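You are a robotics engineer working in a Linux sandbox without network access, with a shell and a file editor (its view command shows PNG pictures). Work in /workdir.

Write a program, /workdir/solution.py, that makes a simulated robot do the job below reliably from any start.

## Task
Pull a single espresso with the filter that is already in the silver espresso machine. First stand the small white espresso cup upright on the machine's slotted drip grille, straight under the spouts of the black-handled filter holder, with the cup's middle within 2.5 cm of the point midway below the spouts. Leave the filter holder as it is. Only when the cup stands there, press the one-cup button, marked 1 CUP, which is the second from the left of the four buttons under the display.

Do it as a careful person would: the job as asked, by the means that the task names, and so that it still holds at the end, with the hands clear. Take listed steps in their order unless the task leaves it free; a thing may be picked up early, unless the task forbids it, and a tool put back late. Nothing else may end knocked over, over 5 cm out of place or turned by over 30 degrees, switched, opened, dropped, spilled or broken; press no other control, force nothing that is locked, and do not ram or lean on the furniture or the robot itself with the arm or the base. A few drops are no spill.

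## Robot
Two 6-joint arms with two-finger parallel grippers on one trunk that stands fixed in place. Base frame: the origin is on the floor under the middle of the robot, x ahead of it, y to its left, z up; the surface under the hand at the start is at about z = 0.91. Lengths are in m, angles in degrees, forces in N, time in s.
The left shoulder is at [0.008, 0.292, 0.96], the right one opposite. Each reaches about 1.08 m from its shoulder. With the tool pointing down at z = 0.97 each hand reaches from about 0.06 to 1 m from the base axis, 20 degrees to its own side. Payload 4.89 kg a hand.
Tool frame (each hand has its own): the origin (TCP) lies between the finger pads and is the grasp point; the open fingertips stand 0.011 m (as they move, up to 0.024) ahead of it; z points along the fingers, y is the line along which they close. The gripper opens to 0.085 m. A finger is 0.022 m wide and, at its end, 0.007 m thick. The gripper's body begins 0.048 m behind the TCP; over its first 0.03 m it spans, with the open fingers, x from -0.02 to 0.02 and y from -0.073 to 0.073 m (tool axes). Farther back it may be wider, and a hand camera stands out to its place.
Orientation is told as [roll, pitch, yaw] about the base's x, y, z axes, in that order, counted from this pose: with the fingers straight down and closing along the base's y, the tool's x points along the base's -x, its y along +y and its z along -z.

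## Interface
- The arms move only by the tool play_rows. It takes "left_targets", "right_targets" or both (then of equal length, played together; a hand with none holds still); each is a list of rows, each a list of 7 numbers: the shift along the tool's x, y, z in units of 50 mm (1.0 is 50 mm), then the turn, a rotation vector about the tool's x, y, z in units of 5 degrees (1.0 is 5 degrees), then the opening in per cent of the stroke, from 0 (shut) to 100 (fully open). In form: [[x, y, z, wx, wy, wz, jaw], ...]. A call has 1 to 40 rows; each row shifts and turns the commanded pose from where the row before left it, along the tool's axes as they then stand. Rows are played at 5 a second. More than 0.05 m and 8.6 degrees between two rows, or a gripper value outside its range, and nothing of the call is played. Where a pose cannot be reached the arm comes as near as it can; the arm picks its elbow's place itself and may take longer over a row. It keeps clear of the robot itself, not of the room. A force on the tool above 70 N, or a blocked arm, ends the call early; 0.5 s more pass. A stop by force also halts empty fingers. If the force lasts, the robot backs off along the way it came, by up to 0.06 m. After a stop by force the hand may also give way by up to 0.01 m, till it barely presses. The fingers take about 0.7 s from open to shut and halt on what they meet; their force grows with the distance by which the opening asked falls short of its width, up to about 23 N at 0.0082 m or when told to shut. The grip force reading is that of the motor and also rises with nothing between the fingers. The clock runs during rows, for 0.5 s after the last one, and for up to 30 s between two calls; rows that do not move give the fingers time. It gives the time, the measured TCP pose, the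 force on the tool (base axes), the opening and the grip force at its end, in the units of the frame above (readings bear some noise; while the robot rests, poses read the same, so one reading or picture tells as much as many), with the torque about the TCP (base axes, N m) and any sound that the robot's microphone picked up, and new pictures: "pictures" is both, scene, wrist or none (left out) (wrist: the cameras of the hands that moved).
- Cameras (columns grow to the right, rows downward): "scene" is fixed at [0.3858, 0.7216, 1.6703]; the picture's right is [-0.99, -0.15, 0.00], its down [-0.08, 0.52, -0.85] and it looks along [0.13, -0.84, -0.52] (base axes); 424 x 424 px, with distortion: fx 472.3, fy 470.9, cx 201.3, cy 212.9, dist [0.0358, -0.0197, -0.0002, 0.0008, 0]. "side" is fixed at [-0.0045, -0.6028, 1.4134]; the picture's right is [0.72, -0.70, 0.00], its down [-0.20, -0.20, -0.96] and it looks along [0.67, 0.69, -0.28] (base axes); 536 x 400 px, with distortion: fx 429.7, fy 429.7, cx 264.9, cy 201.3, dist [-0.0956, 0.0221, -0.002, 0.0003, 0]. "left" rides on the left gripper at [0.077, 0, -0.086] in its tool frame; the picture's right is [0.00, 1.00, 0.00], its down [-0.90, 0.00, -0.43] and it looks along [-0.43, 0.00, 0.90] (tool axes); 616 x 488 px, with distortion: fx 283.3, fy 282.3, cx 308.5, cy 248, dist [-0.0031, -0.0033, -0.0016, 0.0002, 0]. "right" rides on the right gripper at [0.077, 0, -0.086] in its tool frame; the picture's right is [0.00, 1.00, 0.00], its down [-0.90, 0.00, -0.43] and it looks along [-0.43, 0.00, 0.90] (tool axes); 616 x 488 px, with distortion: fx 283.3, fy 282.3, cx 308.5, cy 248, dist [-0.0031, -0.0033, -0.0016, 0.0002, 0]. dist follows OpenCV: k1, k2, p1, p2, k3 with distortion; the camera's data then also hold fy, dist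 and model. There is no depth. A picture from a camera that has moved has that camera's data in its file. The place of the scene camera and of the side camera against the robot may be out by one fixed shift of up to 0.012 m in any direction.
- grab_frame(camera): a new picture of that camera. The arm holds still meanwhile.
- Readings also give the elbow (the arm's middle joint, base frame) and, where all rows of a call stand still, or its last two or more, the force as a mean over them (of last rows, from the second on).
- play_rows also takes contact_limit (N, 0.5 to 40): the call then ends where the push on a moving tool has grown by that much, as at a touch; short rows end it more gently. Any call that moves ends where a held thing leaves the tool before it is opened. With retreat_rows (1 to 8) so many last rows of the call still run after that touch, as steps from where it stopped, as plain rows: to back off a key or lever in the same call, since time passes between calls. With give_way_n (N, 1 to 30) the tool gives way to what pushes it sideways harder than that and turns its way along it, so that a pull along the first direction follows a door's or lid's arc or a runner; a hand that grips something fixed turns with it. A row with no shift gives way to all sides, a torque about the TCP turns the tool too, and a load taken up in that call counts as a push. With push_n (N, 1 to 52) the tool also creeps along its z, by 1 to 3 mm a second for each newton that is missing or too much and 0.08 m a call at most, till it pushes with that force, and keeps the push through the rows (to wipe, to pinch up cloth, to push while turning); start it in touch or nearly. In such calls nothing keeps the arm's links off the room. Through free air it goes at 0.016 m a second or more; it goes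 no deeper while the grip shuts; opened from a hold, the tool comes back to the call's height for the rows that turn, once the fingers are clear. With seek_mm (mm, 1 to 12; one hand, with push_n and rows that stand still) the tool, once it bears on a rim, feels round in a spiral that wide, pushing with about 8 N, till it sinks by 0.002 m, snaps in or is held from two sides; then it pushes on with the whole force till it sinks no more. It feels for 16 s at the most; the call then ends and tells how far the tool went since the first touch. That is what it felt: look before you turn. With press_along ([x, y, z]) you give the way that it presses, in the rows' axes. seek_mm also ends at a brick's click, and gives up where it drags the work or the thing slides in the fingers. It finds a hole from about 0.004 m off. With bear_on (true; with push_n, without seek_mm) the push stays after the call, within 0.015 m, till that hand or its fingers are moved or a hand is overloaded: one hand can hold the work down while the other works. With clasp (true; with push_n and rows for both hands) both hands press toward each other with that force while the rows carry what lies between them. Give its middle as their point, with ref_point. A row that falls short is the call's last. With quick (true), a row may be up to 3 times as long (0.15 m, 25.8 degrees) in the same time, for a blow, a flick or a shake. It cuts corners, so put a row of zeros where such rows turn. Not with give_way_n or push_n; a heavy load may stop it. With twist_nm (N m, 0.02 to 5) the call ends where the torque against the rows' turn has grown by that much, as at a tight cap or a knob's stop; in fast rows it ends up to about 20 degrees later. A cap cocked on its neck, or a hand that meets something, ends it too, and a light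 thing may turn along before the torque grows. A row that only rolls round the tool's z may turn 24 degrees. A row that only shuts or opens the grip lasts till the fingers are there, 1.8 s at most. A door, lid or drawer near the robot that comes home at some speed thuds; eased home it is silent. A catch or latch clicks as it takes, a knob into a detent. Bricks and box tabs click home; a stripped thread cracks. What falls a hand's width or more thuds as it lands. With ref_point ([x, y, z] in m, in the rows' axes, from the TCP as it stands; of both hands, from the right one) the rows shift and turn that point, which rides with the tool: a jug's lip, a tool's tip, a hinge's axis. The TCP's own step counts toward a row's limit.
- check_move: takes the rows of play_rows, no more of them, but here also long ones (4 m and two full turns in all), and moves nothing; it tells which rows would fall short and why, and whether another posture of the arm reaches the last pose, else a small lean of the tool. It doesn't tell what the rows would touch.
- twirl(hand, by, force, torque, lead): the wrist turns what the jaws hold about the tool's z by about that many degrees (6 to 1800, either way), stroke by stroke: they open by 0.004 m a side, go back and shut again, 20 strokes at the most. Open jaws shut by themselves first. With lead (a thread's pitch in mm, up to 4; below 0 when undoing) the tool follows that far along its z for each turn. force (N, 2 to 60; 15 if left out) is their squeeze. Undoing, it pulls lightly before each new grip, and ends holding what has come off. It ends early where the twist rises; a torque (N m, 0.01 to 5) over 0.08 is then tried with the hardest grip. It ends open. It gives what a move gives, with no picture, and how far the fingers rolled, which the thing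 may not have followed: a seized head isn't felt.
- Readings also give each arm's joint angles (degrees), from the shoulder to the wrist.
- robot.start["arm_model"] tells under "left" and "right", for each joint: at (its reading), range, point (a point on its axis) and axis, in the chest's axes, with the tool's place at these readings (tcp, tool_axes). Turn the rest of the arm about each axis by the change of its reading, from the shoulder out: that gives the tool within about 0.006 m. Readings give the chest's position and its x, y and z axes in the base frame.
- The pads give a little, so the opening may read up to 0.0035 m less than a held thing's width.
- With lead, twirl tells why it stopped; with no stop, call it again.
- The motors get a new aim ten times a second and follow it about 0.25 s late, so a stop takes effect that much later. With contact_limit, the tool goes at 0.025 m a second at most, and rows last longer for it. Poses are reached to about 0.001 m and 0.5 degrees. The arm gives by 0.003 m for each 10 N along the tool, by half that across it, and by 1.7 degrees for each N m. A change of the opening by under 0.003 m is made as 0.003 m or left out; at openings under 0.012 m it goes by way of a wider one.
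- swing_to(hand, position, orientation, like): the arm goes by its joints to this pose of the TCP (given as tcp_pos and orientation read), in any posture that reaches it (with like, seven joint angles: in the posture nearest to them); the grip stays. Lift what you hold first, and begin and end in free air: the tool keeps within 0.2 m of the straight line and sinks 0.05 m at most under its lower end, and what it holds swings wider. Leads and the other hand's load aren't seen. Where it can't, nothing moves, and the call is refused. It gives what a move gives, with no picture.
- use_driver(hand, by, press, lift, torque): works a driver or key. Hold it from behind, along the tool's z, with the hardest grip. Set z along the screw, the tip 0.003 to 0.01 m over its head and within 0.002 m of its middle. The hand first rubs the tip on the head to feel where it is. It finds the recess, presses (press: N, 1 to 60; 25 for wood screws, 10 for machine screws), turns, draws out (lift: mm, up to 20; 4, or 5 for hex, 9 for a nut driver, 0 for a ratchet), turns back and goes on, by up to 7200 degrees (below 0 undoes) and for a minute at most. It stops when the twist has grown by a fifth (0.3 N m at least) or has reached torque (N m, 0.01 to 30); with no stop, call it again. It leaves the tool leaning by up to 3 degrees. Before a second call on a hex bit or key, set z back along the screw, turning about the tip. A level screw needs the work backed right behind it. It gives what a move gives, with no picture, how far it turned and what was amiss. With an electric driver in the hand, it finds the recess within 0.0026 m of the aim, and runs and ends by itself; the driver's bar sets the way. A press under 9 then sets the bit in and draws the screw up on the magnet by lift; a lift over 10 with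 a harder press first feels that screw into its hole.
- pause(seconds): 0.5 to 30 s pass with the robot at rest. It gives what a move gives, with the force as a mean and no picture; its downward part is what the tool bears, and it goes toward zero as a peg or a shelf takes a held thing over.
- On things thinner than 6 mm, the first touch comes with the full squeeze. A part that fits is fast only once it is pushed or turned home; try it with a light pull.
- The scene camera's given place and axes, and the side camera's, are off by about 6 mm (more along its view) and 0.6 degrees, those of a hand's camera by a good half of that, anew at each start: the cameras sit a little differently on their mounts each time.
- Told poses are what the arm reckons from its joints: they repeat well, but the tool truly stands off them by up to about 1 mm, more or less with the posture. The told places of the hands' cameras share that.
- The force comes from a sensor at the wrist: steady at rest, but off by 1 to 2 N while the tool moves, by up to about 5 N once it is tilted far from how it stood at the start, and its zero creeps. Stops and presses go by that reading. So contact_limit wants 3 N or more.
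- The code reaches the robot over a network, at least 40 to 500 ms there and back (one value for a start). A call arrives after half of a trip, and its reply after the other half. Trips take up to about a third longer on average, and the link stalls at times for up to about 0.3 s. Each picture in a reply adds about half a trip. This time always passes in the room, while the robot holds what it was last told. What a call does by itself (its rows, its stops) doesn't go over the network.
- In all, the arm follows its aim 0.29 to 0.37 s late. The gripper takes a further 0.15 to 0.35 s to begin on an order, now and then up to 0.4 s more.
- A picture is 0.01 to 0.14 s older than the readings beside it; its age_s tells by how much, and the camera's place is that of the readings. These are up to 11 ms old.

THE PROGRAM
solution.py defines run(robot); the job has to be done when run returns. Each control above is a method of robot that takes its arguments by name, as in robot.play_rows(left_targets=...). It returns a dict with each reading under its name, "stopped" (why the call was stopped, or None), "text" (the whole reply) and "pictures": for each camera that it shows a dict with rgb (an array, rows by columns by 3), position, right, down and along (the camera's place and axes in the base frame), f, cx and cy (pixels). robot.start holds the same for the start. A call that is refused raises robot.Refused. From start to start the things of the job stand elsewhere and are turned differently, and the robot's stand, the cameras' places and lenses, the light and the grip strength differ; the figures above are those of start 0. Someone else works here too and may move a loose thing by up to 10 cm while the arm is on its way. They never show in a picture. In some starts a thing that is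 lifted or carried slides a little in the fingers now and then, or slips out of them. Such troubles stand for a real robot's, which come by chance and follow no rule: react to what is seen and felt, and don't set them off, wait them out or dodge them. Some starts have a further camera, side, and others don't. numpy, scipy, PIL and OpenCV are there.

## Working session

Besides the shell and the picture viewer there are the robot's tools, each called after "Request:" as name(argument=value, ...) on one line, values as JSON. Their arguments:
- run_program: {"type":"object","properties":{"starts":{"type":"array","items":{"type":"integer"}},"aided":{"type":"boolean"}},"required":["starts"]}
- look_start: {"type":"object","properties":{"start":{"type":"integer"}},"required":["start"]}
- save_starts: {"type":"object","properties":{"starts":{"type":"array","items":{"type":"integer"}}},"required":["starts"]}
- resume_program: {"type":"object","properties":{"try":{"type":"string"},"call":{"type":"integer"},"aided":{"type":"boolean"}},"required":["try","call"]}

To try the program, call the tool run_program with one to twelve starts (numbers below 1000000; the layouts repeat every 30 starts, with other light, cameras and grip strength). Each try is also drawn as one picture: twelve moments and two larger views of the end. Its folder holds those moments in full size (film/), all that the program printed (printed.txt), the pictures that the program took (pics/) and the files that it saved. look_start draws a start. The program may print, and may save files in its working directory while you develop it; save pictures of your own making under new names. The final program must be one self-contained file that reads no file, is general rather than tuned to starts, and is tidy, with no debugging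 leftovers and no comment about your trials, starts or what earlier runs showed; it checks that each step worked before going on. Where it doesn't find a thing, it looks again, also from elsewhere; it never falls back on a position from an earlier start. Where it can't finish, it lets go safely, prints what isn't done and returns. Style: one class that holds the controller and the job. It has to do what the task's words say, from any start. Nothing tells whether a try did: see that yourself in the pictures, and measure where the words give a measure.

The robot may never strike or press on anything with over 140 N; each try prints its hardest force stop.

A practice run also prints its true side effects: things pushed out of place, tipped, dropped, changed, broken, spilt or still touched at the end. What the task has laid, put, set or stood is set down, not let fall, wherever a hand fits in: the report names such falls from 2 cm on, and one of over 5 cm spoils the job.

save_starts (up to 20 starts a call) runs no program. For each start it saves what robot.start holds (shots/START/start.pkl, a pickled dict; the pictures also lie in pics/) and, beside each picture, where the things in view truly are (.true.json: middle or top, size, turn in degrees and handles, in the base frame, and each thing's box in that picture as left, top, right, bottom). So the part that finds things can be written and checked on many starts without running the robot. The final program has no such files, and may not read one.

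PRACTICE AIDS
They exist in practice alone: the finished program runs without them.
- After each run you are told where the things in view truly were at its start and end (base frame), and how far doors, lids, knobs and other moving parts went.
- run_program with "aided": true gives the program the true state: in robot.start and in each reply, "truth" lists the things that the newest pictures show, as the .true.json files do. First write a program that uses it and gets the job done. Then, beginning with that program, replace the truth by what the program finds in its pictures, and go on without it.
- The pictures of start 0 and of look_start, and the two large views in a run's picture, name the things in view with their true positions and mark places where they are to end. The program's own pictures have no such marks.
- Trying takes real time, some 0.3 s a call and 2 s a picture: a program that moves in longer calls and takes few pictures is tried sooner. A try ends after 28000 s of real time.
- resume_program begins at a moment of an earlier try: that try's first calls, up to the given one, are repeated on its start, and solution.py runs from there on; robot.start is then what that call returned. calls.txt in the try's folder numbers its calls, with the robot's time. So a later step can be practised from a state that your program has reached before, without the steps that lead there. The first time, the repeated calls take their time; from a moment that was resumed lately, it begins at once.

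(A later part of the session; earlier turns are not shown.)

Request:
run_program(starts=[101,102,103,104,105,106,107,108,109,110,111,112])

```text
start 101: the program ran to its end; ended at 258 s after 152 calls; force stops 0; side effects: none; picture: runs/017_start101/film.png
truly, at the start (base frame, m): espresso cup middle [0.447, -0.149, 0.938], turned 97.0 degrees; brewing spot top [0.887, 0.05, 0.961], turned -90.0 degrees; one-cup button middle [0.807, 0.067, 1.202], slid to -0.0 (shut 0.0, open 0.002)
truly, at the end (base frame, m): espresso cup middle [0.897, 0.054, 0.989], turned 28.0 degrees; brewing spot top [0.887, 0.05, 0.961], turned -90.0 degrees; one-cup button middle [0.807, 0.067, 1.202], slid to -0.0 (shut 0.0, open 0.002); power button middle [0.807, 0.101, 1.202], slid to -0.0 (shut 0.0, open 0.002); two-cup button middle [0.807, 0.033, 1.202], slid to -0.0 (shut 0.0, open 0.002); hot water button middle [0.807, -0.001, 1.202], slid to -0.0 (shut 0.0, open 0.002); pressure needle middle [0.806, 0.01, 1.247], turned to 0.0 degrees (shut 0.0, open 240.0); portafilter middle [0.826, 0.068, 1.088], turned -105.0 degrees; grind size dial middle [0.835, 0.188, 1.238], turned to 60.0 degrees (shut 0.0, open 120.0); grind button middle [0.845, 0.188, 1.185], slid to -0.0 (shut 0.0, open 0.002); steam knob middle [0.835, -0.088, 1.228], turned to 0.0 degrees (shut 0.0, open 90.0); steam wand middle [0.853, -0.099, 1.093], turned to -0.0 degrees (shut 0.0, open 38.0); yellow microfibre cloth middle [0.673, 0.025, 0.915], its own corners [[0.582, 0.179, 0.916], [0.574, -0.113, 0.925], [0.767, -0.13, 0.914], [0.774, 0.173, 0.913]], 98% lying open; drip tray middle [0.852, 0.05, 0.939], turned -90.0 degrees; drip grille middle [0.866, 0.05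, 0.957], turned -90.0 degrees; hopper lid middle [0.96, 0.155, 1.38], turned -90.0 degrees
truly, parts that move: one-cup button slides from 0 (shut) to 2 (open) mm: -0 at the start, -0 to 1.7 on the way, -0 at the end; hot water button slides from 0 (shut) to 2 (open) mm: -0 at the start, -0 to -0 on the way, -0 at the end; two-cup button slides from 0 (shut) to 2 (open) mm: -0 at the start, -0 to -0 on the way, -0 at the end; steam knob turns from 0 (shut) to 90 (open) degrees: 0 at the start, 0 to 0 on the way, 0 at the end; power button slides from 0 (shut) to 2 (open) mm: -0 at the start, -0 to -0 on the way, -0 at the end; steam wand turns from 0 (shut) to 38 (open) degrees: -0 at the start, -0 to -0 on the way, -0 at the end; grind size dial turns from 0 (shut) to 120 (open) degrees: 60 at the start, 60 to 60 on the way, 60 at the end; grind button slides from 0 (shut) to 2 (open) mm: -0 at the start, -0 to -0 on the way, -0 at the end
Done: the cup stands under the spouts and one espresso is pulled.

start 102: the program ran to its end; ended at 140 s after 87 calls; force stops 0; side effects: none; picture: runs/017_start102/film.png
truly, at the start (base frame, m): espresso cup middle [0.472, -0.04, 0.938], turned 17.0 degrees; brewing spot top [0.887, 0.05, 0.961], turned -90.0 degrees; one-cup button middle [0.807, 0.067, 1.202], slid to -0.0 (shut 0.0, open 0.002)
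truly, at the end (base frame, m): espresso cup middle [0.898, 0.055, 0.989], turned 29.0 degrees; brewing spot top [0.887, 0.05, 0.961], turned -90.0 degrees; one-cup button middle [0.807, 0.067, 1.202], slid to -0.0 (shut 0.0, open 0.002); power button middle [0.807, 0.101, 1.202], slid to -0.0 (shut 0.0, open 0.002); two-cup button middle [0.807, 0.033, 1.202], slid to -0.0 (shut 0.0, open 0.002); hot water button middle [0.807, -0.001, 1.202], slid to -0.0 (shut 0.0, open 0.002); pressure needle middle [0.806, 0.01, 1.247], turned to 0.0 degrees (shut 0.0, open 240.0); portafilter middle [0.826, 0.068, 1.088], turned -105.0 degrees; grind size dial middle [0.835, 0.188, 1.238], turned to 60.0 degrees (shut 0.0, open 120.0); grind button middle [0.845, 0.188, 1.185], slid to -0.0 (shut 0.0, open 0.002); steam knob middle [0.835, -0.088, 1.228], turned to 0.0 degrees (shut 0.0, open 90.0); steam wand middle [0.853, -0.099, 1.093], turned to -0.0 degrees (shut 0.0, open 38.0); yellow microfibre cloth middle [0.673, 0.025, 0.915], its own corners [[0.582, 0.179, 0.916], [0.573, -0.114, 0.925], [0.767, -0.13, 0.914], [0.774, 0.173, 0.913]], 98% lying open; drip tray middle [0.852, 0.05, 0.939], turned -90.0 degrees; drip grille middle [0.866, 0.05, 0.957], turned -90.0 degrees; hopper lid middle [0.96, 0.155, 1.38], turned -90.0 degrees
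truly, parts that move: one-cup button slides from 0 (shut) to 2 (open) mm: -0 at the start, -0 to 1.8 on the way, -0 at the end; hot water button slides from 0 (shut) to 2 (open) mm: -0 at the start, -0 to -0 on the way, -0 at the end; two-cup button slides from 0 (shut) to 2 (open) mm: -0 at the start, -0 to -0 on the way, -0 at the end; steam knob turns from 0 (shut) to 90 (open) degrees: 0 at the start, 0 to 0 on the way, 0 at the end; power button slides from 0 (shut) to 2 (open) mm: -0 at the start, -0 to -0 on the way, -0 at the end; steam wand turns from 0 (shut) to 38 (open) degrees: -0 at the start, -0 to -0 on the way, -0 at the end; grind size dial turns from 0 (shut) to 120 (open) degrees: 60 at the start, 60 to 60 on the way, 60 at the end; grind button slides from 0 (shut) to 2 (open) mm: -0 at the start, -0 to -0 on the way, -0 at the end
Done: the cup stands under the spouts and one espresso is pulled.

start 103: the program ran to its end; ended at 131 s after 87 calls; force stops 0; side effects: none; picture: runs/017_start103/film.png
truly, at the start (base frame, m): espresso cup middle [0.473, -0.12, 0.938], turned -178.0 degrees; brewing spot top [0.837, 0.0, 0.961], turned -90.0 degrees; one-cup button middle [0.757, 0.017, 1.202], slid to -0.0 (shut 0.0, open 0.002); power button middle [0.757, 0.051, 1.202], slid to -0.0 (shut 0.0, open 0.002); grind size dial middle [0.785, 0.138, 1.238], turned to 60.0 degrees (shut 0.0, open 120.0)
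truly, at the end (base frame, m): espresso cup middle [0.828, -0.005, 0.989], turned -152.0 degrees; brewing spot top [0.837, 0.0, 0.961], turned -90.0 degrees; one-cup button middle [0.757, 0.017, 1.202], slid to -0.0 (shut 0.0, open 0.002); two-cup button middle [0.757, -0.017, 1.202], slid to -0.0 (shut 0.0, open 0.002); power button middle [0.757, 0.051, 1.202], slid to -0.0 (shut 0.0, open 0.002); hot water button middle [0.757, -0.051, 1.202], slid to -0.0 (shut 0.0, open 0.002); pressure needle middle [0.756, -0.04, 1.247], turned to 0.0 degrees (shut 0.0, open 240.0); portafilter middle [0.776, 0.018, 1.088], turned -105.0 degrees; grind size dial middle [0.785, 0.138, 1.238], turned to 60.0 degrees (shut 0.0, open 120.0); grind button middle [0.795, 0.138, 1.185], slid to -0.0 (shut 0.0, open 0.002); steam knob middle [0.785, -0.138, 1.228], turned to 0.0 degrees (shut 0.0, open 90.0); steam wand middle [0.803, -0.149, 1.093], turned to -0.0 degrees (shut 0.0, open 38.0); yellow microfibre cloth middle [0.623, -0.025, 0.915], its own corners [[0.532, 0.129, 0.916], [0.523, -0.164, 0.925], [0.717, -0.18, 0.914], [0.724, 0.123, 0.913]], 98% lying open; drip tray middle [0.802, 0.0, 0.939], turned -90.0 degrees; drip grille middle [0.816, 0.0, 0.957], turned -90.0 degrees; hopper lid middle [0.91, 0.105, 1.38], turned -90.0 degrees
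truly, parts that move: one-cup button slides from 0 (shut) to 2 (open) mm: -0 at the start, -0 to 1.7 on the way, -0 at the end; power button slides from 0 (shut) to 2 (open) mm: -0 at the start, -0 to -0 on the way, -0 at the end; grind size dial turns from 0 (shut) to 120 (open) degrees: 60 at the start, 60 to 60 on the way, 60 at the end; hot water button slides from 0 (shut) to 2 (open) mm: -0 at the start, -0 to -0 on the way, -0 at the end; two-cup button slides from 0 (shut) to 2 (open) mm: -0 at the start, -0 to -0 on the way, -0 at the end; steam knob turns from 0 (shut) to 90 (open) degrees: 0 at the start, 0 to 0 on the way, 0 at the end; steam wand turns from 0 (shut) to 38 (open) degrees: -0 at the start, -0 to -0 on the way, -0 at the end; grind button slides from 0 (shut) to 2 (open) mm: -0 at the start, -0 to -0 on the way, -0 at the end
Done: the cup stands under the spouts and one espresso is pulled.

start 104: the program ran to its end; ended at 173 s after 119 calls; force stops 0; side effects: none; picture: runs/017_start104/film.png
truly, at the start (base frame, m): espresso cup middle [0.292, -0.074, 0.938], turned 98.0 degrees; brewing spot top [0.837, 0.05, 0.961], turned -90.0 degrees; one-cup button middle [0.757, 0.067, 1.202], slid to -0.0 (shut 0.0, open 0.002); hot water button middle [0.757, -0.001, 1.202], slid to -0.0 (shut 0.0, open 0.002); steam knob middle [0.785, -0.088, 1.228], turned to 0.0 degrees (shut 0.0, open 90.0); two-cup button middle [0.757, 0.033, 1.202], slid to -0.0 (shut 0.0, open 0.002); power button middle [0.757, 0.101, 1.202], slid to -0.0 (shut 0.0, open 0.002)
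truly, at the end (base frame, m): espresso cup middle [0.849, 0.056, 0.989], turned 28.0 degrees; brewing spot top [0.837, 0.05, 0.961], turned -90.0 degrees; one-cup button middle [0.757, 0.067, 1.202], slid to -0.0 (shut 0.0, open 0.002); power button middle [0.757, 0.101, 1.202], slid to -0.0 (shut 0.0, open 0.002); two-cup button middle [0.757, 0.033, 1.202], slid to -0.0 (shut 0.0, open 0.002); hot water button middle [0.757, -0.001, 1.202], slid to -0.0 (shut 0.0, open 0.002); pressure needle middle [0.756, 0.01, 1.247], turned to 0.0 degrees (shut 0.0, open 240.0); portafilter middle [0.776, 0.068, 1.088], turned -105.0 degrees; grind size dial middle [0.785, 0.188, 1.238], turned to 60.0 degrees (shut 0.0, open 120.0); grind button middle [0.795, 0.188, 1.185], slid to -0.0 (shut 0.0, open 0.002); steam knob middle [0.785, -0.088, 1.228], turned to 0.0 degrees (shut 0.0, open 90.0); steam wand middle [0.803, -0.099, 1.093], turned to -0.0 degrees (shut 0.0, open 38.0); yellow microfibre cloth middle [0.623, 0.025, 0.915], its own corners [[0.532, 0.179, 0.916], [0.523, -0.114, 0.925], [0.717, -0.13, 0.914], [0.724, 0.173, 0.913]], 98% lying open; drip tray middle [0.802, 0.05, 0.939], turned -90.0 degrees; drip grille middle [0.816, 0.05, 0.957], turned -90.0 degrees; hopper lid middle [0.91, 0.155, 1.38], turned -90.0 degrees
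truly, parts that move: one-cup button slides from 0 (shut) to 2 (open) mm: -0 at the start, -0 to 1.8 on the way, -0 at the end; hot water button slides from 0 (shut) to 2 (open) mm: -0 at the start, -0 to -0 on the way, -0 at the end; steam knob turns from 0 (shut) to 90 (open) degrees: 0 at the start, 0 to 0 on the way, 0 at the end; two-cup button slides from 0 (shut) to 2 (open) mm: -0 at the start, -0 to -0 on the way, -0 at the end; power button slides from 0 (shut) to 2 (open) mm: -0 at the start, -0 to -0 on the way, -0 at the end; steam wand turns from 0 (shut) to 38 (open) degrees: -0 at the start, -0 to -0 on the way, -0 at the end; grind size dial turns from 0 (shut) to 120 (open) degrees: 60 at the start, 60 to 60 on the way, 60 at the end; grind button slides from 0 (shut) to 2 (open) mm: -0 at the start, -0 to -0 on the way, -0 at the end
Done: the cup stands under the spouts and one espresso is pulled.

start 105: the program ran to its end; ended at 124 s after 87 calls; force stops 0; side effects: none; picture: runs/017_start105/film.png
truly, at the start (base frame, m): espresso cup middle [0.507, -0.142, 0.938], turned -4.0 degrees; brewing spot top [0.887, 0.0, 0.961], turned -90.0 degrees; one-cup button middle [0.807, 0.017, 1.202], slid to -0.0 (shut 0.0, open 0.002)
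truly, at the end (base frame, m): espresso cup middle [0.897, 0.005, 0.989], turned 24.0 degrees; brewing spot top [0.887, 0.0, 0.961], turned -90.0 degrees; one-cup button middle [0.807, 0.017, 1.202], slid to -0.0 (shut 0.0, open 0.002); two-cup button middle [0.807, -0.017, 1.202], slid to -0.0 (shut 0.0, open 0.002); power button middle [0.807, 0.051, 1.202], slid to -0.0 (shut 0.0, open 0.002); hot water button middle [0.807, -0.051, 1.202], slid to -0.0 (shut 0.0, open 0.002); pressure needle middle [0.806, -0.04, 1.247], turned to 0.0 degrees (shut 0.0, open 240.0); portafilter middle [0.826, 0.018, 1.088], turned -105.0 degrees; grind size dial middle [0.835, 0.138, 1.238], turned to 60.0 degrees (shut 0.0, open 120.0); grind button middle [0.845, 0.138, 1.185], slid to -0.0 (shut 0.0, open 0.002); steam knob middle [0.835, -0.138, 1.228], turned to 0.0 degrees (shut 0.0, open 90.0); steam wand middle [0.853, -0.149, 1.093], turned to -0.0 degrees (shut 0.0, open 38.0); yellow microfibre cloth middle [0.673, -0.025, 0.915], its own corners [[0.582, 0.129, 0.916], [0.573, -0.164, 0.925], [0.767, -0.18, 0.914], [0.774, 0.123, 0.913]], 98% lying open; drip tray middle [0.852, 0.0, 0.939], turned -90.0 degrees; drip grille middle [0.866, 0.0, 0.957], turned -90.0 degrees; hopper lid middle [0.96, 0.105, 1.38], turned -90.0 degrees
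truly, parts that move: one-cup button slides from 0 (shut) to 2 (open) mm: -0 at the start, -0 to 1.6 on the way, -0 at the end; hot water button slides from 0 (shut) to 2 (open) mm: -0 at the start, -0 to -0 on the way, -0 at the end; two-cup button slides from 0 (shut) to 2 (open) mm: -0 at the start, -0 to -0 on the way, -0 at the end; steam knob turns from 0 (shut) to 90 (open) degrees: 0 at the start, 0 to 0 on the way, 0 at the end; power button slides from 0 (shut) to 2 (open) mm: -0 at the start, -0 to -0 on the way, -0 at the end; steam wand turns from 0 (shut) to 38 (open) degrees: -0 at the start, -0 to -0 on the way, -0 at the end; grind size dial turns from 0 (shut) to 120 (open) degrees: 60 at the start, 60 to 60 on the way, 60 at the end; grind button slides from 0 (shut) to 2 (open) mm: -0 at the start, -0 to -0 on the way, -0 at the end
Done: the cup stands under the spouts and one espresso is pulled.

start 106: the program ran to its end; ended at 208 s after 119 calls; force stops 0; side effects: none; picture: runs/017_start106/film.png
truly, at the start (base frame, m): espresso cup middle [0.466, -0.05, 0.938], turned 154.0 degrees; brewing spot top [0.887, 0.1, 0.961], turned -90.0 degrees; one-cup button middle [0.807, 0.117, 1.202], slid to -0.0 (shut 0.0, open 0.002)
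truly, at the end (base frame, m): espresso cup middle [0.898, 0.105, 0.989], turned 28.0 degrees; brewing spot top [0.887, 0.1, 0.961], turned -90.0 degrees; one-cup button middle [0.807, 0.117, 1.202], slid to -0.0 (shut 0.0, open 0.002); power button middle [0.807, 0.151, 1.202], slid to -0.0 (shut 0.0, open 0.002); two-cup button middle [0.807, 0.083, 1.202], slid to -0.0 (shut 0.0, open 0.002); hot water button middle [0.807, 0.049, 1.202], slid to -0.0 (shut 0.0, open 0.002); pressure needle middle [0.806, 0.06, 1.247], turned to 0.0 degrees (shut 0.0, open 240.0); portafilter middle [0.826, 0.118, 1.088], turned -105.0 degrees; grind size dial middle [0.835, 0.238, 1.238], turned to 60.0 degrees (shut 0.0, open 120.0); grind button middle [0.845, 0.238, 1.185], slid to -0.0 (shut 0.0, open 0.002); steam knob middle [0.835, -0.038, 1.228], turned to 0.0 degrees (shut 0.0, open 90.0); steam wand middle [0.853, -0.049, 1.093], turned to -0.0 degrees (shut 0.0, open 38.0); yellow microfibre cloth middle [0.673, 0.075, 0.915], its own corners [[0.582, 0.229, 0.916], [0.573, -0.064, 0.925], [0.767, -0.08, 0.914], [0.774, 0.223, 0.913]], 98% lying open; drip tray middle [0.852, 0.1, 0.939], turned -90.0 degrees; drip grille middle [0.866, 0.1, 0.957], turned -90.0 degrees; hopper lid middle [0.96, 0.205, 1.38], turned -90.0 degrees
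truly, parts that move: one-cup button slides from 0 (shut) to 2 (open) mm: -0 at the start, -0 to 1.7 on the way, -0 at the end; hot water button slides from 0 (shut) to 2 (open) mm: -0 at the start, -0 to -0 on the way, -0 at the end; steam knob turns from 0 (shut) to 90 (open) degrees: 0 at the start, 0 to 0 on the way, 0 at the end; two-cup button slides from 0 (shut) to 2 (open) mm: -0 at the start, -0 to -0 on the way, -0 at the end; steam wand turns from 0 (shut) to 38 (open) degrees: -0 at the start, -0 to -0 on the way, -0 at the end; power button slides from 0 (shut) to 2 (open) mm: -0 at the start, -0 to -0 on the way, -0 at the end; grind size dial turns from 0 (shut) to 120 (open) degrees: 60 at the start, 60 to 60 on the way, 60 at the end; grind button slides from 0 (shut) to 2 (open) mm: -0 at the start, -0 to -0 on the way, -0 at the end
Done: the cup stands under the spouts and one espresso is pulled.

start 107: the program ran to its end; ended at 122 s after 87 calls; force stops 0; side effects: none; picture: runs/017_start107/film.png
truly, at the start (base frame, m): espresso cup middle [0.509, -0.073, 0.938], turned -166.0 degrees; brewing spot top [0.887, 0.05, 0.961], turned -90.0 degrees; one-cup button middle [0.807, 0.067, 1.202], slid to -0.0 (shut 0.0, open 0.002)
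truly, at the end (base frame, m): espresso cup middle [0.878, 0.045, 0.989], turned -152.0 degrees; brewing spot top [0.887, 0.05, 0.961], turned -90.0 degrees; one-cup button middle [0.807, 0.067, 1.202], slid to -0.0 (shut 0.0, open 0.002); two-cup button middle [0.807, 0.033, 1.202], slid to -0.0 (shut 0.0, open 0.002); power button middle [0.807, 0.101, 1.202], slid to -0.0 (shut 0.0, open 0.002); hot water button middle [0.807, -0.001, 1.202], slid to -0.0 (shut 0.0, open 0.002); pressure needle middle [0.806, 0.01, 1.247], turned to 0.0 degrees (shut 0.0, open 240.0); portafilter middle [0.826, 0.068, 1.088], turned -105.0 degrees; grind size dial middle [0.835, 0.188, 1.238], turned to 60.0 degrees (shut 0.0, open 120.0); grind button middle [0.845, 0.188, 1.185], slid to -0.0 (shut 0.0, open 0.002); steam knob middle [0.835, -0.088, 1.228], turned to 0.0 degrees (shut 0.0, open 90.0); steam wand middle [0.853, -0.099, 1.093], turned to -0.0 degrees (shut 0.0, open 38.0); yellow microfibre cloth middle [0.673, 0.025, 0.915], its own corners [[0.582, 0.179, 0.916], [0.573, -0.114, 0.925], [0.767, -0.13, 0.914], [0.774, 0.173, 0.913]], 98% lying open; drip tray middle [0.852, 0.05, 0.939], turned -90.0 degrees; drip grille middle [0.866, 0.05, 0.957], turned -90.0 degrees; hopper lid middle [0.96, 0.155, 1.38], turned -90.0 degrees
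truly, parts that move: one-cup button slides from 0 (shut) to 2 (open) mm: -0 at the start, -0 to 1.6 on the way, -0 at the end; hot water button slides from 0 (shut) to 2 (open) mm: -0 at the start, -0 to -0 on the way, -0 at the end; two-cup button slides from 0 (shut) to 2 (open) mm: -0 at the start, -0 to -0 on the way, -0 at the end; steam knob turns from 0 (shut) to 90 (open) degrees: 0 at the start, 0 to 0 on the way, 0 at the end; power button slides from 0 (shut) to 2 (open) mm: -0 at the start, -0 to -0 on the way, -0 at the end; steam wand turns from 0 (shut) to 38 (open) degrees: -0 at the start, -0 to -0 on the way, -0 at the end; grind size dial turns from 0 (shut) to 120 (open) degrees: 60 at the start, 60 to 60 on the way, 60 at the end; grind button slides from 0 (shut) to 2 (open) mm: -0 at the start, -0 to -0 on the way, -0 at the end
Done: the cup stands under the spouts and one espresso is pulled.

start 108: the program ran to its end; ended at 186 s after 126 calls; force stops 0; side effects: none; picture: runs/017_start108/film.png
truly, at the start (base frame, m): espresso cup middle [0.441, -0.092, 0.938], turned -172.0 degrees; brewing spot top [0.887, 0.05, 0.961], turned -90.0 degrees; one-cup button middle [0.807, 0.067, 1.202], slid to -0.0 (shut 0.0, open 0.002)
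truly, at the end (base frame, m): espresso cup middle [0.898, 0.056, 0.989], turned 29.0 degrees; brewing spot top [0.887, 0.05, 0.961], turned -90.0 degrees; one-cup button middle [0.807, 0.067, 1.202], slid to -0.0 (shut 0.0, open 0.002); two-cup button middle [0.807, 0.033, 1.202], slid to -0.0 (shut 0.0, open 0.002); power button middle [0.807, 0.101, 1.202], slid to -0.0 (shut 0.0, open 0.002); hot water button middle [0.807, -0.001, 1.202], slid to -0.0 (shut 0.0, open 0.002); pressure needle middle [0.806, 0.01, 1.247], turned to 0.0 degrees (shut 0.0, open 240.0); portafilter middle [0.826, 0.068, 1.088], turned -105.0 degrees; grind size dial middle [0.835, 0.188, 1.238], turned to 60.0 degrees (shut 0.0, open 120.0); grind button middle [0.845, 0.188, 1.185], slid to -0.0 (shut 0.0, open 0.002); steam knob middle [0.835, -0.088, 1.228], turned to 0.0 degrees (shut 0.0, open 90.0); steam wand middle [0.853, -0.099, 1.093], turned to -0.0 degrees (shut 0.0, open 38.0); yellow microfibre cloth middle [0.673, 0.025, 0.915], its own corners [[0.582, 0.179, 0.916], [0.573, -0.114, 0.925], [0.767, -0.13, 0.914], [0.774, 0.173, 0.913]], 98% lying open; drip tray middle [0.852, 0.05, 0.939], turned -90.0 degrees; drip grille middle [0.866, 0.05, 0.957], turned -90.0 degrees; hopper lid middle [0.96, 0.155, 1.38], turned -90.0 degrees
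truly, parts that move: one-cup button slides from 0 (shut) to 2 (open) mm: -0 at the start, -0 to 1.8 on the way, -0 at the end; hot water button slides from 0 (shut) to 2 (open) mm: -0 at the start, -0 to -0 on the way, -0 at the end; two-cup button slides from 0 (shut) to 2 (open) mm: -0 at the start, -0 to -0 on the way, -0 at the end; steam knob turns from 0 (shut) to 90 (open) degrees: 0 at the start, 0 to 0 on the way, 0 at the end; power button slides from 0 (shut) to 2 (open) mm: -0 at the start, -0 to -0 on the way, -0 at the end; steam wand turns from 0 (shut) to 38 (open) degrees: -0 at the start, -0 to -0 on the way, -0 at the end; grind size dial turns from 0 (shut) to 120 (open) degrees: 60 at the start, 60 to 60 on the way, 60 at the end; grind button slides from 0 (shut) to 2 (open) mm: -0 at the start, -0 to -0 on the way, -0 at the end
Done: the cup stands under the spouts and one espresso is pulled.

start 109: the program ran to its end; ended at 222 s after 146 calls; force stops 0; side effects: none; picture: runs/017_start109/film.png
truly, at the start (base frame, m): espresso cup middle [0.339, -0.091, 0.938], turned -99.0 degrees; brewing spot top [0.837, 0.05, 0.961], turned -90.0 degrees; one-cup button middle [0.757, 0.067, 1.202], slid to -0.0 (shut 0.0, open 0.002); hot water button middle [0.757, -0.001, 1.202], slid to -0.0 (shut 0.0, open 0.002); steam knob middle [0.785, -0.088, 1.228], turned to 0.0 degrees (shut 0.0, open 90.0); power button middle [0.757, 0.101, 1.202], slid to -0.0 (shut 0.0, open 0.002); two-cup button middle [0.757, 0.033, 1.202], slid to -0.0 (shut 0.0, open 0.002)
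truly, at the end (base frame, m): espresso cup middle [0.847, 0.055, 0.989], turned 27.0 degrees; brewing spot top [0.837, 0.05, 0.961], turned -90.0 degrees; one-cup button middle [0.757, 0.067, 1.202], slid to -0.0 (shut 0.0, open 0.002); power button middle [0.757, 0.101, 1.202], slid to -0.0 (shut 0.0, open 0.002); two-cup button middle [0.757, 0.033, 1.202], slid to -0.0 (shut 0.0, open 0.002); hot water button middle [0.757, -0.001, 1.202], slid to -0.0 (shut 0.0, open 0.002); pressure needle middle [0.756, 0.01, 1.247], turned to 0.0 degrees (shut 0.0, open 240.0); portafilter middle [0.776, 0.068, 1.088], turned -105.0 degrees; grind size dial middle [0.785, 0.188, 1.238], turned to 60.0 degrees (shut 0.0, open 120.0); grind button middle [0.795, 0.188, 1.185], slid to -0.0 (shut 0.0, open 0.002); steam knob middle [0.785, -0.088, 1.228], turned to 0.0 degrees (shut 0.0, open 90.0); steam wand middle [0.803, -0.099, 1.093], turned to -0.0 degrees (shut 0.0, open 38.0); yellow microfibre cloth middle [0.623, 0.025, 0.915], its own corners [[0.532, 0.179, 0.916], [0.523, -0.113, 0.924], [0.717, -0.13, 0.914], [0.724, 0.173, 0.913]], 98% lying open; drip tray middle [0.802, 0.05, 0.939], turned -90.0 degrees; drip grille middle [0.816, 0.05, 0.957], turned -90.0 degrees; hopper lid middle [0.91, 0.155, 1.38], turned -90.0 degrees
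truly, parts that move: one-cup button slides from 0 (shut) to 2 (open) mm: -0 at the start, -0 to 1.2 on the way, -0 at the end; hot water button slides from 0 (shut) to 2 (open) mm: -0 at the start, -0 to -0 on the way, -0 at the end; steam knob turns from 0 (shut) to 90 (open) degrees: 0 at the start, 0 to 0 on the way, 0 at the end; power button slides from 0 (shut) to 2 (open) mm: -0 at the start, -0 to -0 on the way, -0 at the end; two-cup button slides from 0 (shut) to 2 (open) mm: -0 at the start, -0 to -0 on the way, -0 at the end; steam wand turns from 0 (shut) to 38 (open) degrees: -0 at the start, -0 to -0 on the way, -0 at the end; grind size dial turns from 0 (shut) to 120 (open) degrees: 60 at the start, 60 to 60 on the way, 60 at the end; grind button slides from 0 (shut) to 2 (open) mm: -0 at the start, -0 to -0 on the way, -0 at the end
Done: the cup stands under the spouts and one espresso is pulled.

start 110: the program ran to its end; ended at 202 s after 132 calls; force stops 0; side effects: none; picture: runs/017_start110/film.png
truly, at the start (base frame, m): espresso cup middle [0.384, -0.062, 0.938], turned 65.0 degrees; brewing spot top [0.887, 0.05, 0.961], turned -90.0 degrees; one-cup button middle [0.807, 0.067, 1.202], slid to -0.0 (shut 0.0, open 0.002)
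truly, at the end (base frame, m): espresso cup middle [0.895, 0.058, 0.989], turned 46.0 degrees; brewing spot top [0.887, 0.05, 0.961], turned -90.0 degrees; one-cup button middle [0.807, 0.067, 1.202], slid to -0.0 (shut 0.0, open 0.002); power button middle [0.807, 0.101, 1.202], slid to -0.0 (shut 0.0, open 0.002); two-cup button middle [0.807, 0.033, 1.202], slid to -0.0 (shut 0.0, open 0.002); hot water button middle [0.807, -0.001, 1.202], slid to -0.0 (shut 0.0, open 0.002); pressure needle middle [0.806, 0.01, 1.247], turned to 0.0 degrees (shut 0.0, open 240.0); portafilter middle [0.826, 0.068, 1.088], turned -105.0 degrees; grind size dial middle [0.835, 0.188, 1.238], turned to 60.0 degrees (shut 0.0, open 120.0); grind button middle [0.845, 0.188, 1.185], slid to -0.0 (shut 0.0, open 0.002); steam knob middle [0.835, -0.088, 1.228], turned to 0.0 degrees (shut 0.0, open 90.0); steam wand middle [0.853, -0.099, 1.093], turned to -0.0 degrees (shut 0.0, open 38.0); yellow microfibre cloth middle [0.673, 0.025, 0.915], its own corners [[0.582, 0.179, 0.916], [0.573, -0.114, 0.925], [0.767, -0.13, 0.914], [0.774, 0.173, 0.913]], 98% lying open; drip tray middle [0.852, 0.05, 0.939], turned -90.0 degrees; drip grille middle [0.866, 0.05, 0.957], turned -90.0 degrees; hopper lid middle [0.96, 0.155, 1.38], turned -90.0 degrees
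truly, parts that move: one-cup button slides from 0 (shut) to 2 (open) mm: -0 at the start, -0 to 1.7 on the way, -0 at the end; hot water button slides from 0 (shut) to 2 (open) mm: -0 at the start, -0 to -0 on the way, -0 at the end; two-cup button slides from 0 (shut) to 2 (open) mm: -0 at the start, -0 to -0 on the way, -0 at the end; steam knob turns from 0 (shut) to 90 (open) degrees: 0 at the start, 0 to 0 on the way, 0 at the end; power button slides from 0 (shut) to 2 (open) mm: -0 at the start, -0 to -0 on the way, -0 at the end; steam wand turns from 0 (shut) to 38 (open) degrees: -0 at the start, -0 to -0 on the way, -0 at the end; grind size dial turns from 0 (shut) to 120 (open) degrees: 60 at the start, 60 to 60 on the way, 60 at the end; grind button slides from 0 (shut) to 2 (open) mm: -0 at the start, -0 to -0 on the way, -0 at the end
Done: the cup stands under the spouts and one espresso is pulled.

start 111: the program ran to its end; ended at 123 s after 87 calls; force stops 0; side effects: none; picture: runs/017_start111/film.png
truly, at the start (base frame, m): espresso cup middle [0.463, 0.005, 0.938], turned -177.0 degrees; brewing spot top [0.887, 0.1, 0.961], turned -90.0 degrees; one-cup button middle [0.807, 0.117, 1.202], slid to -0.0 (shut 0.0, open 0.002)
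truly, at the end (base frame, m): espresso cup middle [0.877, 0.096, 0.989], turned -155.0 degrees; brewing spot top [0.887, 0.1, 0.961], turned -90.0 degrees; one-cup button middle [0.807, 0.117, 1.202], slid to -0.0 (shut 0.0, open 0.002); power button middle [0.807, 0.151, 1.202], slid to -0.0 (shut 0.0, open 0.002); two-cup button middle [0.807, 0.083, 1.202], slid to -0.0 (shut 0.0, open 0.002); hot water button middle [0.807, 0.049, 1.202], slid to -0.0 (shut 0.0, open 0.002); pressure needle middle [0.806, 0.06, 1.247], turned to 0.0 degrees (shut 0.0, open 240.0); portafilter middle [0.826, 0.118, 1.088], turned -105.0 degrees; grind size dial middle [0.835, 0.238, 1.238], turned to 60.0 degrees (shut 0.0, open 120.0); grind button middle [0.845, 0.238, 1.185], slid to -0.0 (shut 0.0, open 0.002); steam knob middle [0.835, -0.038, 1.228], turned to 0.0 degrees (shut 0.0, open 90.0); steam wand middle [0.853, -0.049, 1.093], turned to -0.0 degrees (shut 0.0, open 38.0); yellow microfibre cloth middle [0.673, 0.075, 0.915], its own corners [[0.582, 0.229, 0.916], [0.573, -0.064, 0.925], [0.767, -0.08, 0.914], [0.774, 0.223, 0.913]], 98% lying open; drip tray middle [0.852, 0.1, 0.939], turned -90.0 degrees; drip grille middle [0.866, 0.1, 0.957], turned -90.0 degrees; hopper lid middle [0.96, 0.205, 1.38], turned -90.0 degrees
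truly, parts that move: one-cup button slides from 0 (shut) to 2 (open) mm: -0 at the start, -0 to 1.5 on the way, -0 at the end; hot water button slides from 0 (shut) to 2 (open) mm: -0 at the start, -0 to -0 on the way, -0 at the end; steam knob turns from 0 (shut) to 90 (open) degrees: 0 at the start, 0 to 0 on the way, 0 at the end; two-cup button slides from 0 (shut) to 2 (open) mm: -0 at the start, -0 to -0 on the way, -0 at the end; steam wand turns from 0 (shut) to 38 (open) degrees: -0 at the start, -0 to -0 on the way, -0 at the end; power button slides from 0 (shut) to 2 (open) mm: -0 at the start, -0 to -0 on the way, -0 at the end; grind size dial turns from 0 (shut) to 120 (open) degrees: 60 at the start, 60 to 60 on the way, 60 at the end; grind button slides from 0 (shut) to 2 (open) mm: -0 at the start, -0 to -0 on the way, -0 at the end
Done: the cup stands under the spouts and one espresso is pulled.

start 112: the program ran to its end; ended at 171 s after 119 calls; force stops 0; side effects: none; picture: runs/017_start112/film.png
truly, at the start (base frame, m): espresso cup middle [0.229, -0.077, 0.938], turned 97.0 degrees; brewing spot top [0.787, 0.05, 0.961], turned -90.0 degrees; one-cup button middle [0.707, 0.067, 1.202], slid to -0.0 (shut 0.0, open 0.002); power button middle [0.707, 0.101, 1.202], slid to -0.0 (shut 0.0, open 0.002); two-cup button middle [0.707, 0.033, 1.202], slid to -0.0 (shut 0.0, open 0.002); hot water button middle [0.707, -0.001, 1.202], slid to -0.0 (shut 0.0, open 0.002); steam knob middle [0.735, -0.088, 1.228], turned to 0.0 degrees (shut 0.0, open 90.0); grind size dial middle [0.735, 0.188, 1.238], turned to 60.0 degrees (shut 0.0, open 120.0); grind button middle [0.745, 0.188, 1.185], slid to -0.0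 (shut 0.0, open 0.002); portafilter middle [0.726, 0.068, 1.088], turned -105.0 degrees; steam wand middle [0.753, -0.099, 1.093], turned to -0.0 degrees (shut 0.0, open 38.0); double filter basket middle [0.555, -0.225, 0.923], turned -90.0 degrees
truly, at the end (base frame, m): espresso cup middle [0.798, 0.055, 0.989], turned 28.0 degrees; brewing spot top [0.787, 0.05, 0.961], turned -90.0 degrees; one-cup button middle [0.707, 0.067, 1.202], slid to -0.0 (shut 0.0, open 0.002); power button middle [0.707, 0.101, 1.202], slid to -0.0 (shut 0.0, open 0.002); two-cup button middle [0.707, 0.033, 1.202], slid to -0.0 (shut 0.0, open 0.002); hot water button middle [0.707, -0.001, 1.202], slid to -0.0 (shut 0.0, open 0.002); pressure needle middle [0.706, 0.01, 1.247], turned to 0.0 degrees (shut 0.0, open 240.0); portafilter middle [0.726, 0.068, 1.088], turned -105.0 degrees; grind size dial middle [0.735, 0.188, 1.238], turned to 60.0 degrees (shut 0.0, open 120.0); grind button middle [0.745, 0.188, 1.185], slid to -0.0 (shut 0.0, open 0.002); steam knob middle [0.735, -0.088, 1.228], turned to 0.0 degrees (shut 0.0, open 90.0); steam wand middle [0.753, -0.099, 1.093], turned to -0.0 degrees (shut 0.0, open 38.0); yellow microfibre cloth middle [0.573, 0.025, 0.915], its own corners [[0.482, 0.179, 0.916], [0.473, -0.113, 0.925], [0.667, -0.13, 0.914], [0.674, 0.173, 0.913]], 98% lying open; drip tray middle [0.752, 0.05, 0.939], turned -90.0 degrees; drip grille middle [0.766, 0.05, 0.957], turned -90.0 degrees; hopper lid middle [0.86, 0.155, 1.38], turned -90.0 degrees
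truly, parts that move: one-cup button slides from 0 (shut) to 2 (open) mm: -0 at the start, -0 to 1.4 on the way, -0 at the end; power button slides from 0 (shut) to 2 (open) mm: -0 at the start, -0 to -0 on the way, -0 at the end; two-cup button slides from 0 (shut) to 2 (open) mm: -0 at the start, -0 to -0 on the way, -0 at the end; hot water button slides from 0 (shut) to 2 (open) mm: -0 at the start, -0 to -0 on the way, -0 at the end; steam knob turns from 0 (shut) to 90 (open) degrees: 0 at the start, 0 to 0 on the way, 0 at the end; grind size dial turns from 0 (shut) to 120 (open) degrees: 60 at the start, 60 to 60 on the way, 60 at the end; grind button slides from 0 (shut) to 2 (open) mm: -0 at the start, -0 to -0 on the way, -0 at the end; steam wand turns from 0 (shut) to 38 (open) degrees: -0 at the start, -0 to -0 on the way, -0 at the end
Done: the cup stands under the spouts and one espresso is pulled.
```

```bash
cd /workdir; cat > dev/ends.py <<'E'
import sys,glob,cv2,numpy as np
ims=[]
for r in sorted(glob.glob(f'/workdir/runs/{sys.argv[1]}_start*')):
    P=sorted(glob.glob(r+'/pics/*_right.png'))
    last=cv2.imread(P[-1])[120:240,220:420]
    k=-5
    cup=cv2.resize(cv2.imread(P[k])[120:360,108:508],(200,120),interpolation=cv2.INTER_AREA)
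    im=np.vstack([last,cup]); cv2.putText(im,r.split('start')[1],(3,135),0,.5,(0,0,255),2); ims.append(im)
while len(ims)%6: ims.append(ims[0]*0)
cv2.imwrite('/tmp/ends.png',np.vstack([np.hstack(ims[i:i+6]) for i in range(0,len(ims),6)]))
E
python dev/ends.py 017
```

```text
(no output)
```

View /tmp/ends.png

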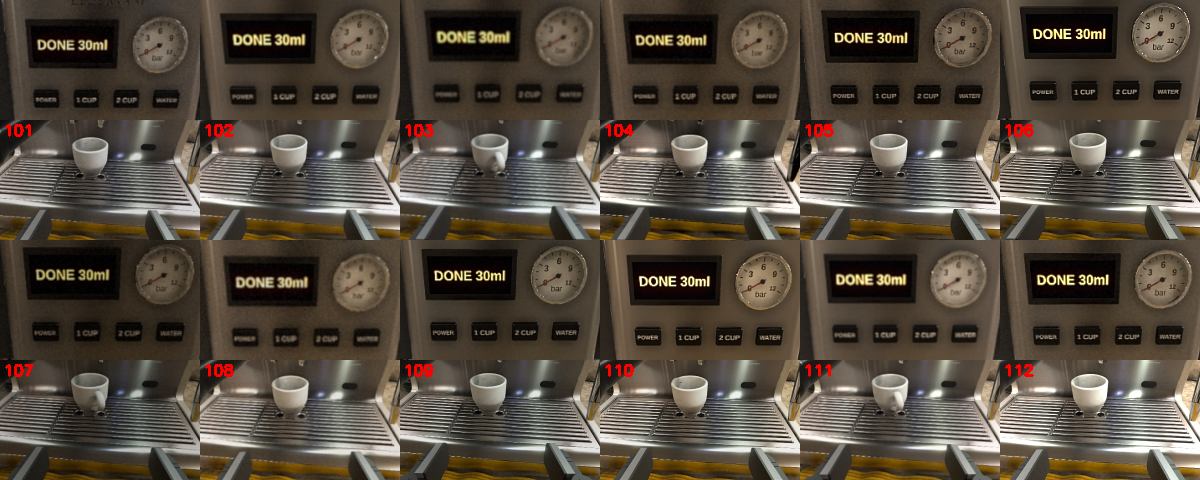

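View /workdir/runs/017_start101/film.png

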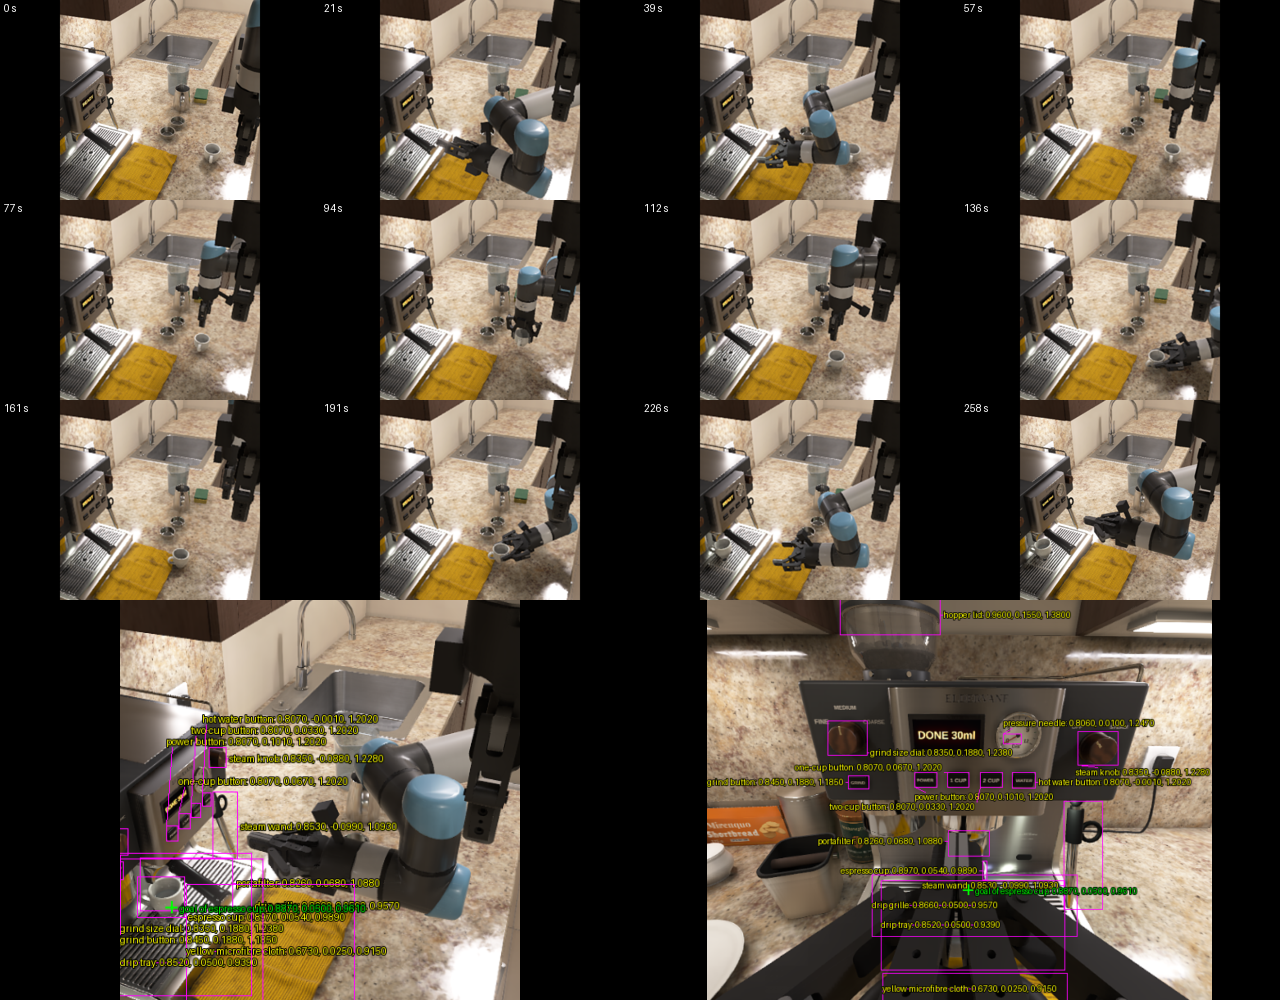

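```bash
cd /workdir; cat > dev/seq.py <<'E'
import sys,glob,cv2,json,numpy as np
rows=[]
for r in sys.argv[1:]:
    P=sorted(glob.glob(f'/workdir/runs/{r}/pics/*_right.png'))[9:-5]
    ims=[]
    for p in P:
        im=cv2.resize(cv2.imread(p)[110:450,128:488],(108,102),interpolation=cv2.INTER_AREA)
        cv2.putText(im,(r.split('start')[1]+':' if p==P[0] else '')+p.split('/')[-1][:3],(2,12),0,.42,(0,0,255),1); ims.append(im)
    while len(ims)%15: ims.append(ims[0]*0)
    rows+=[np.hstack(ims[i:i+15]) for i in range(0,len(ims),15)]
cv2.imwrite('/tmp/seq.png',np.vstack(rows))
E
python dev/seq.py 017_start101 017_start108 017_start109 017_start110
```

```text
(no output)
```

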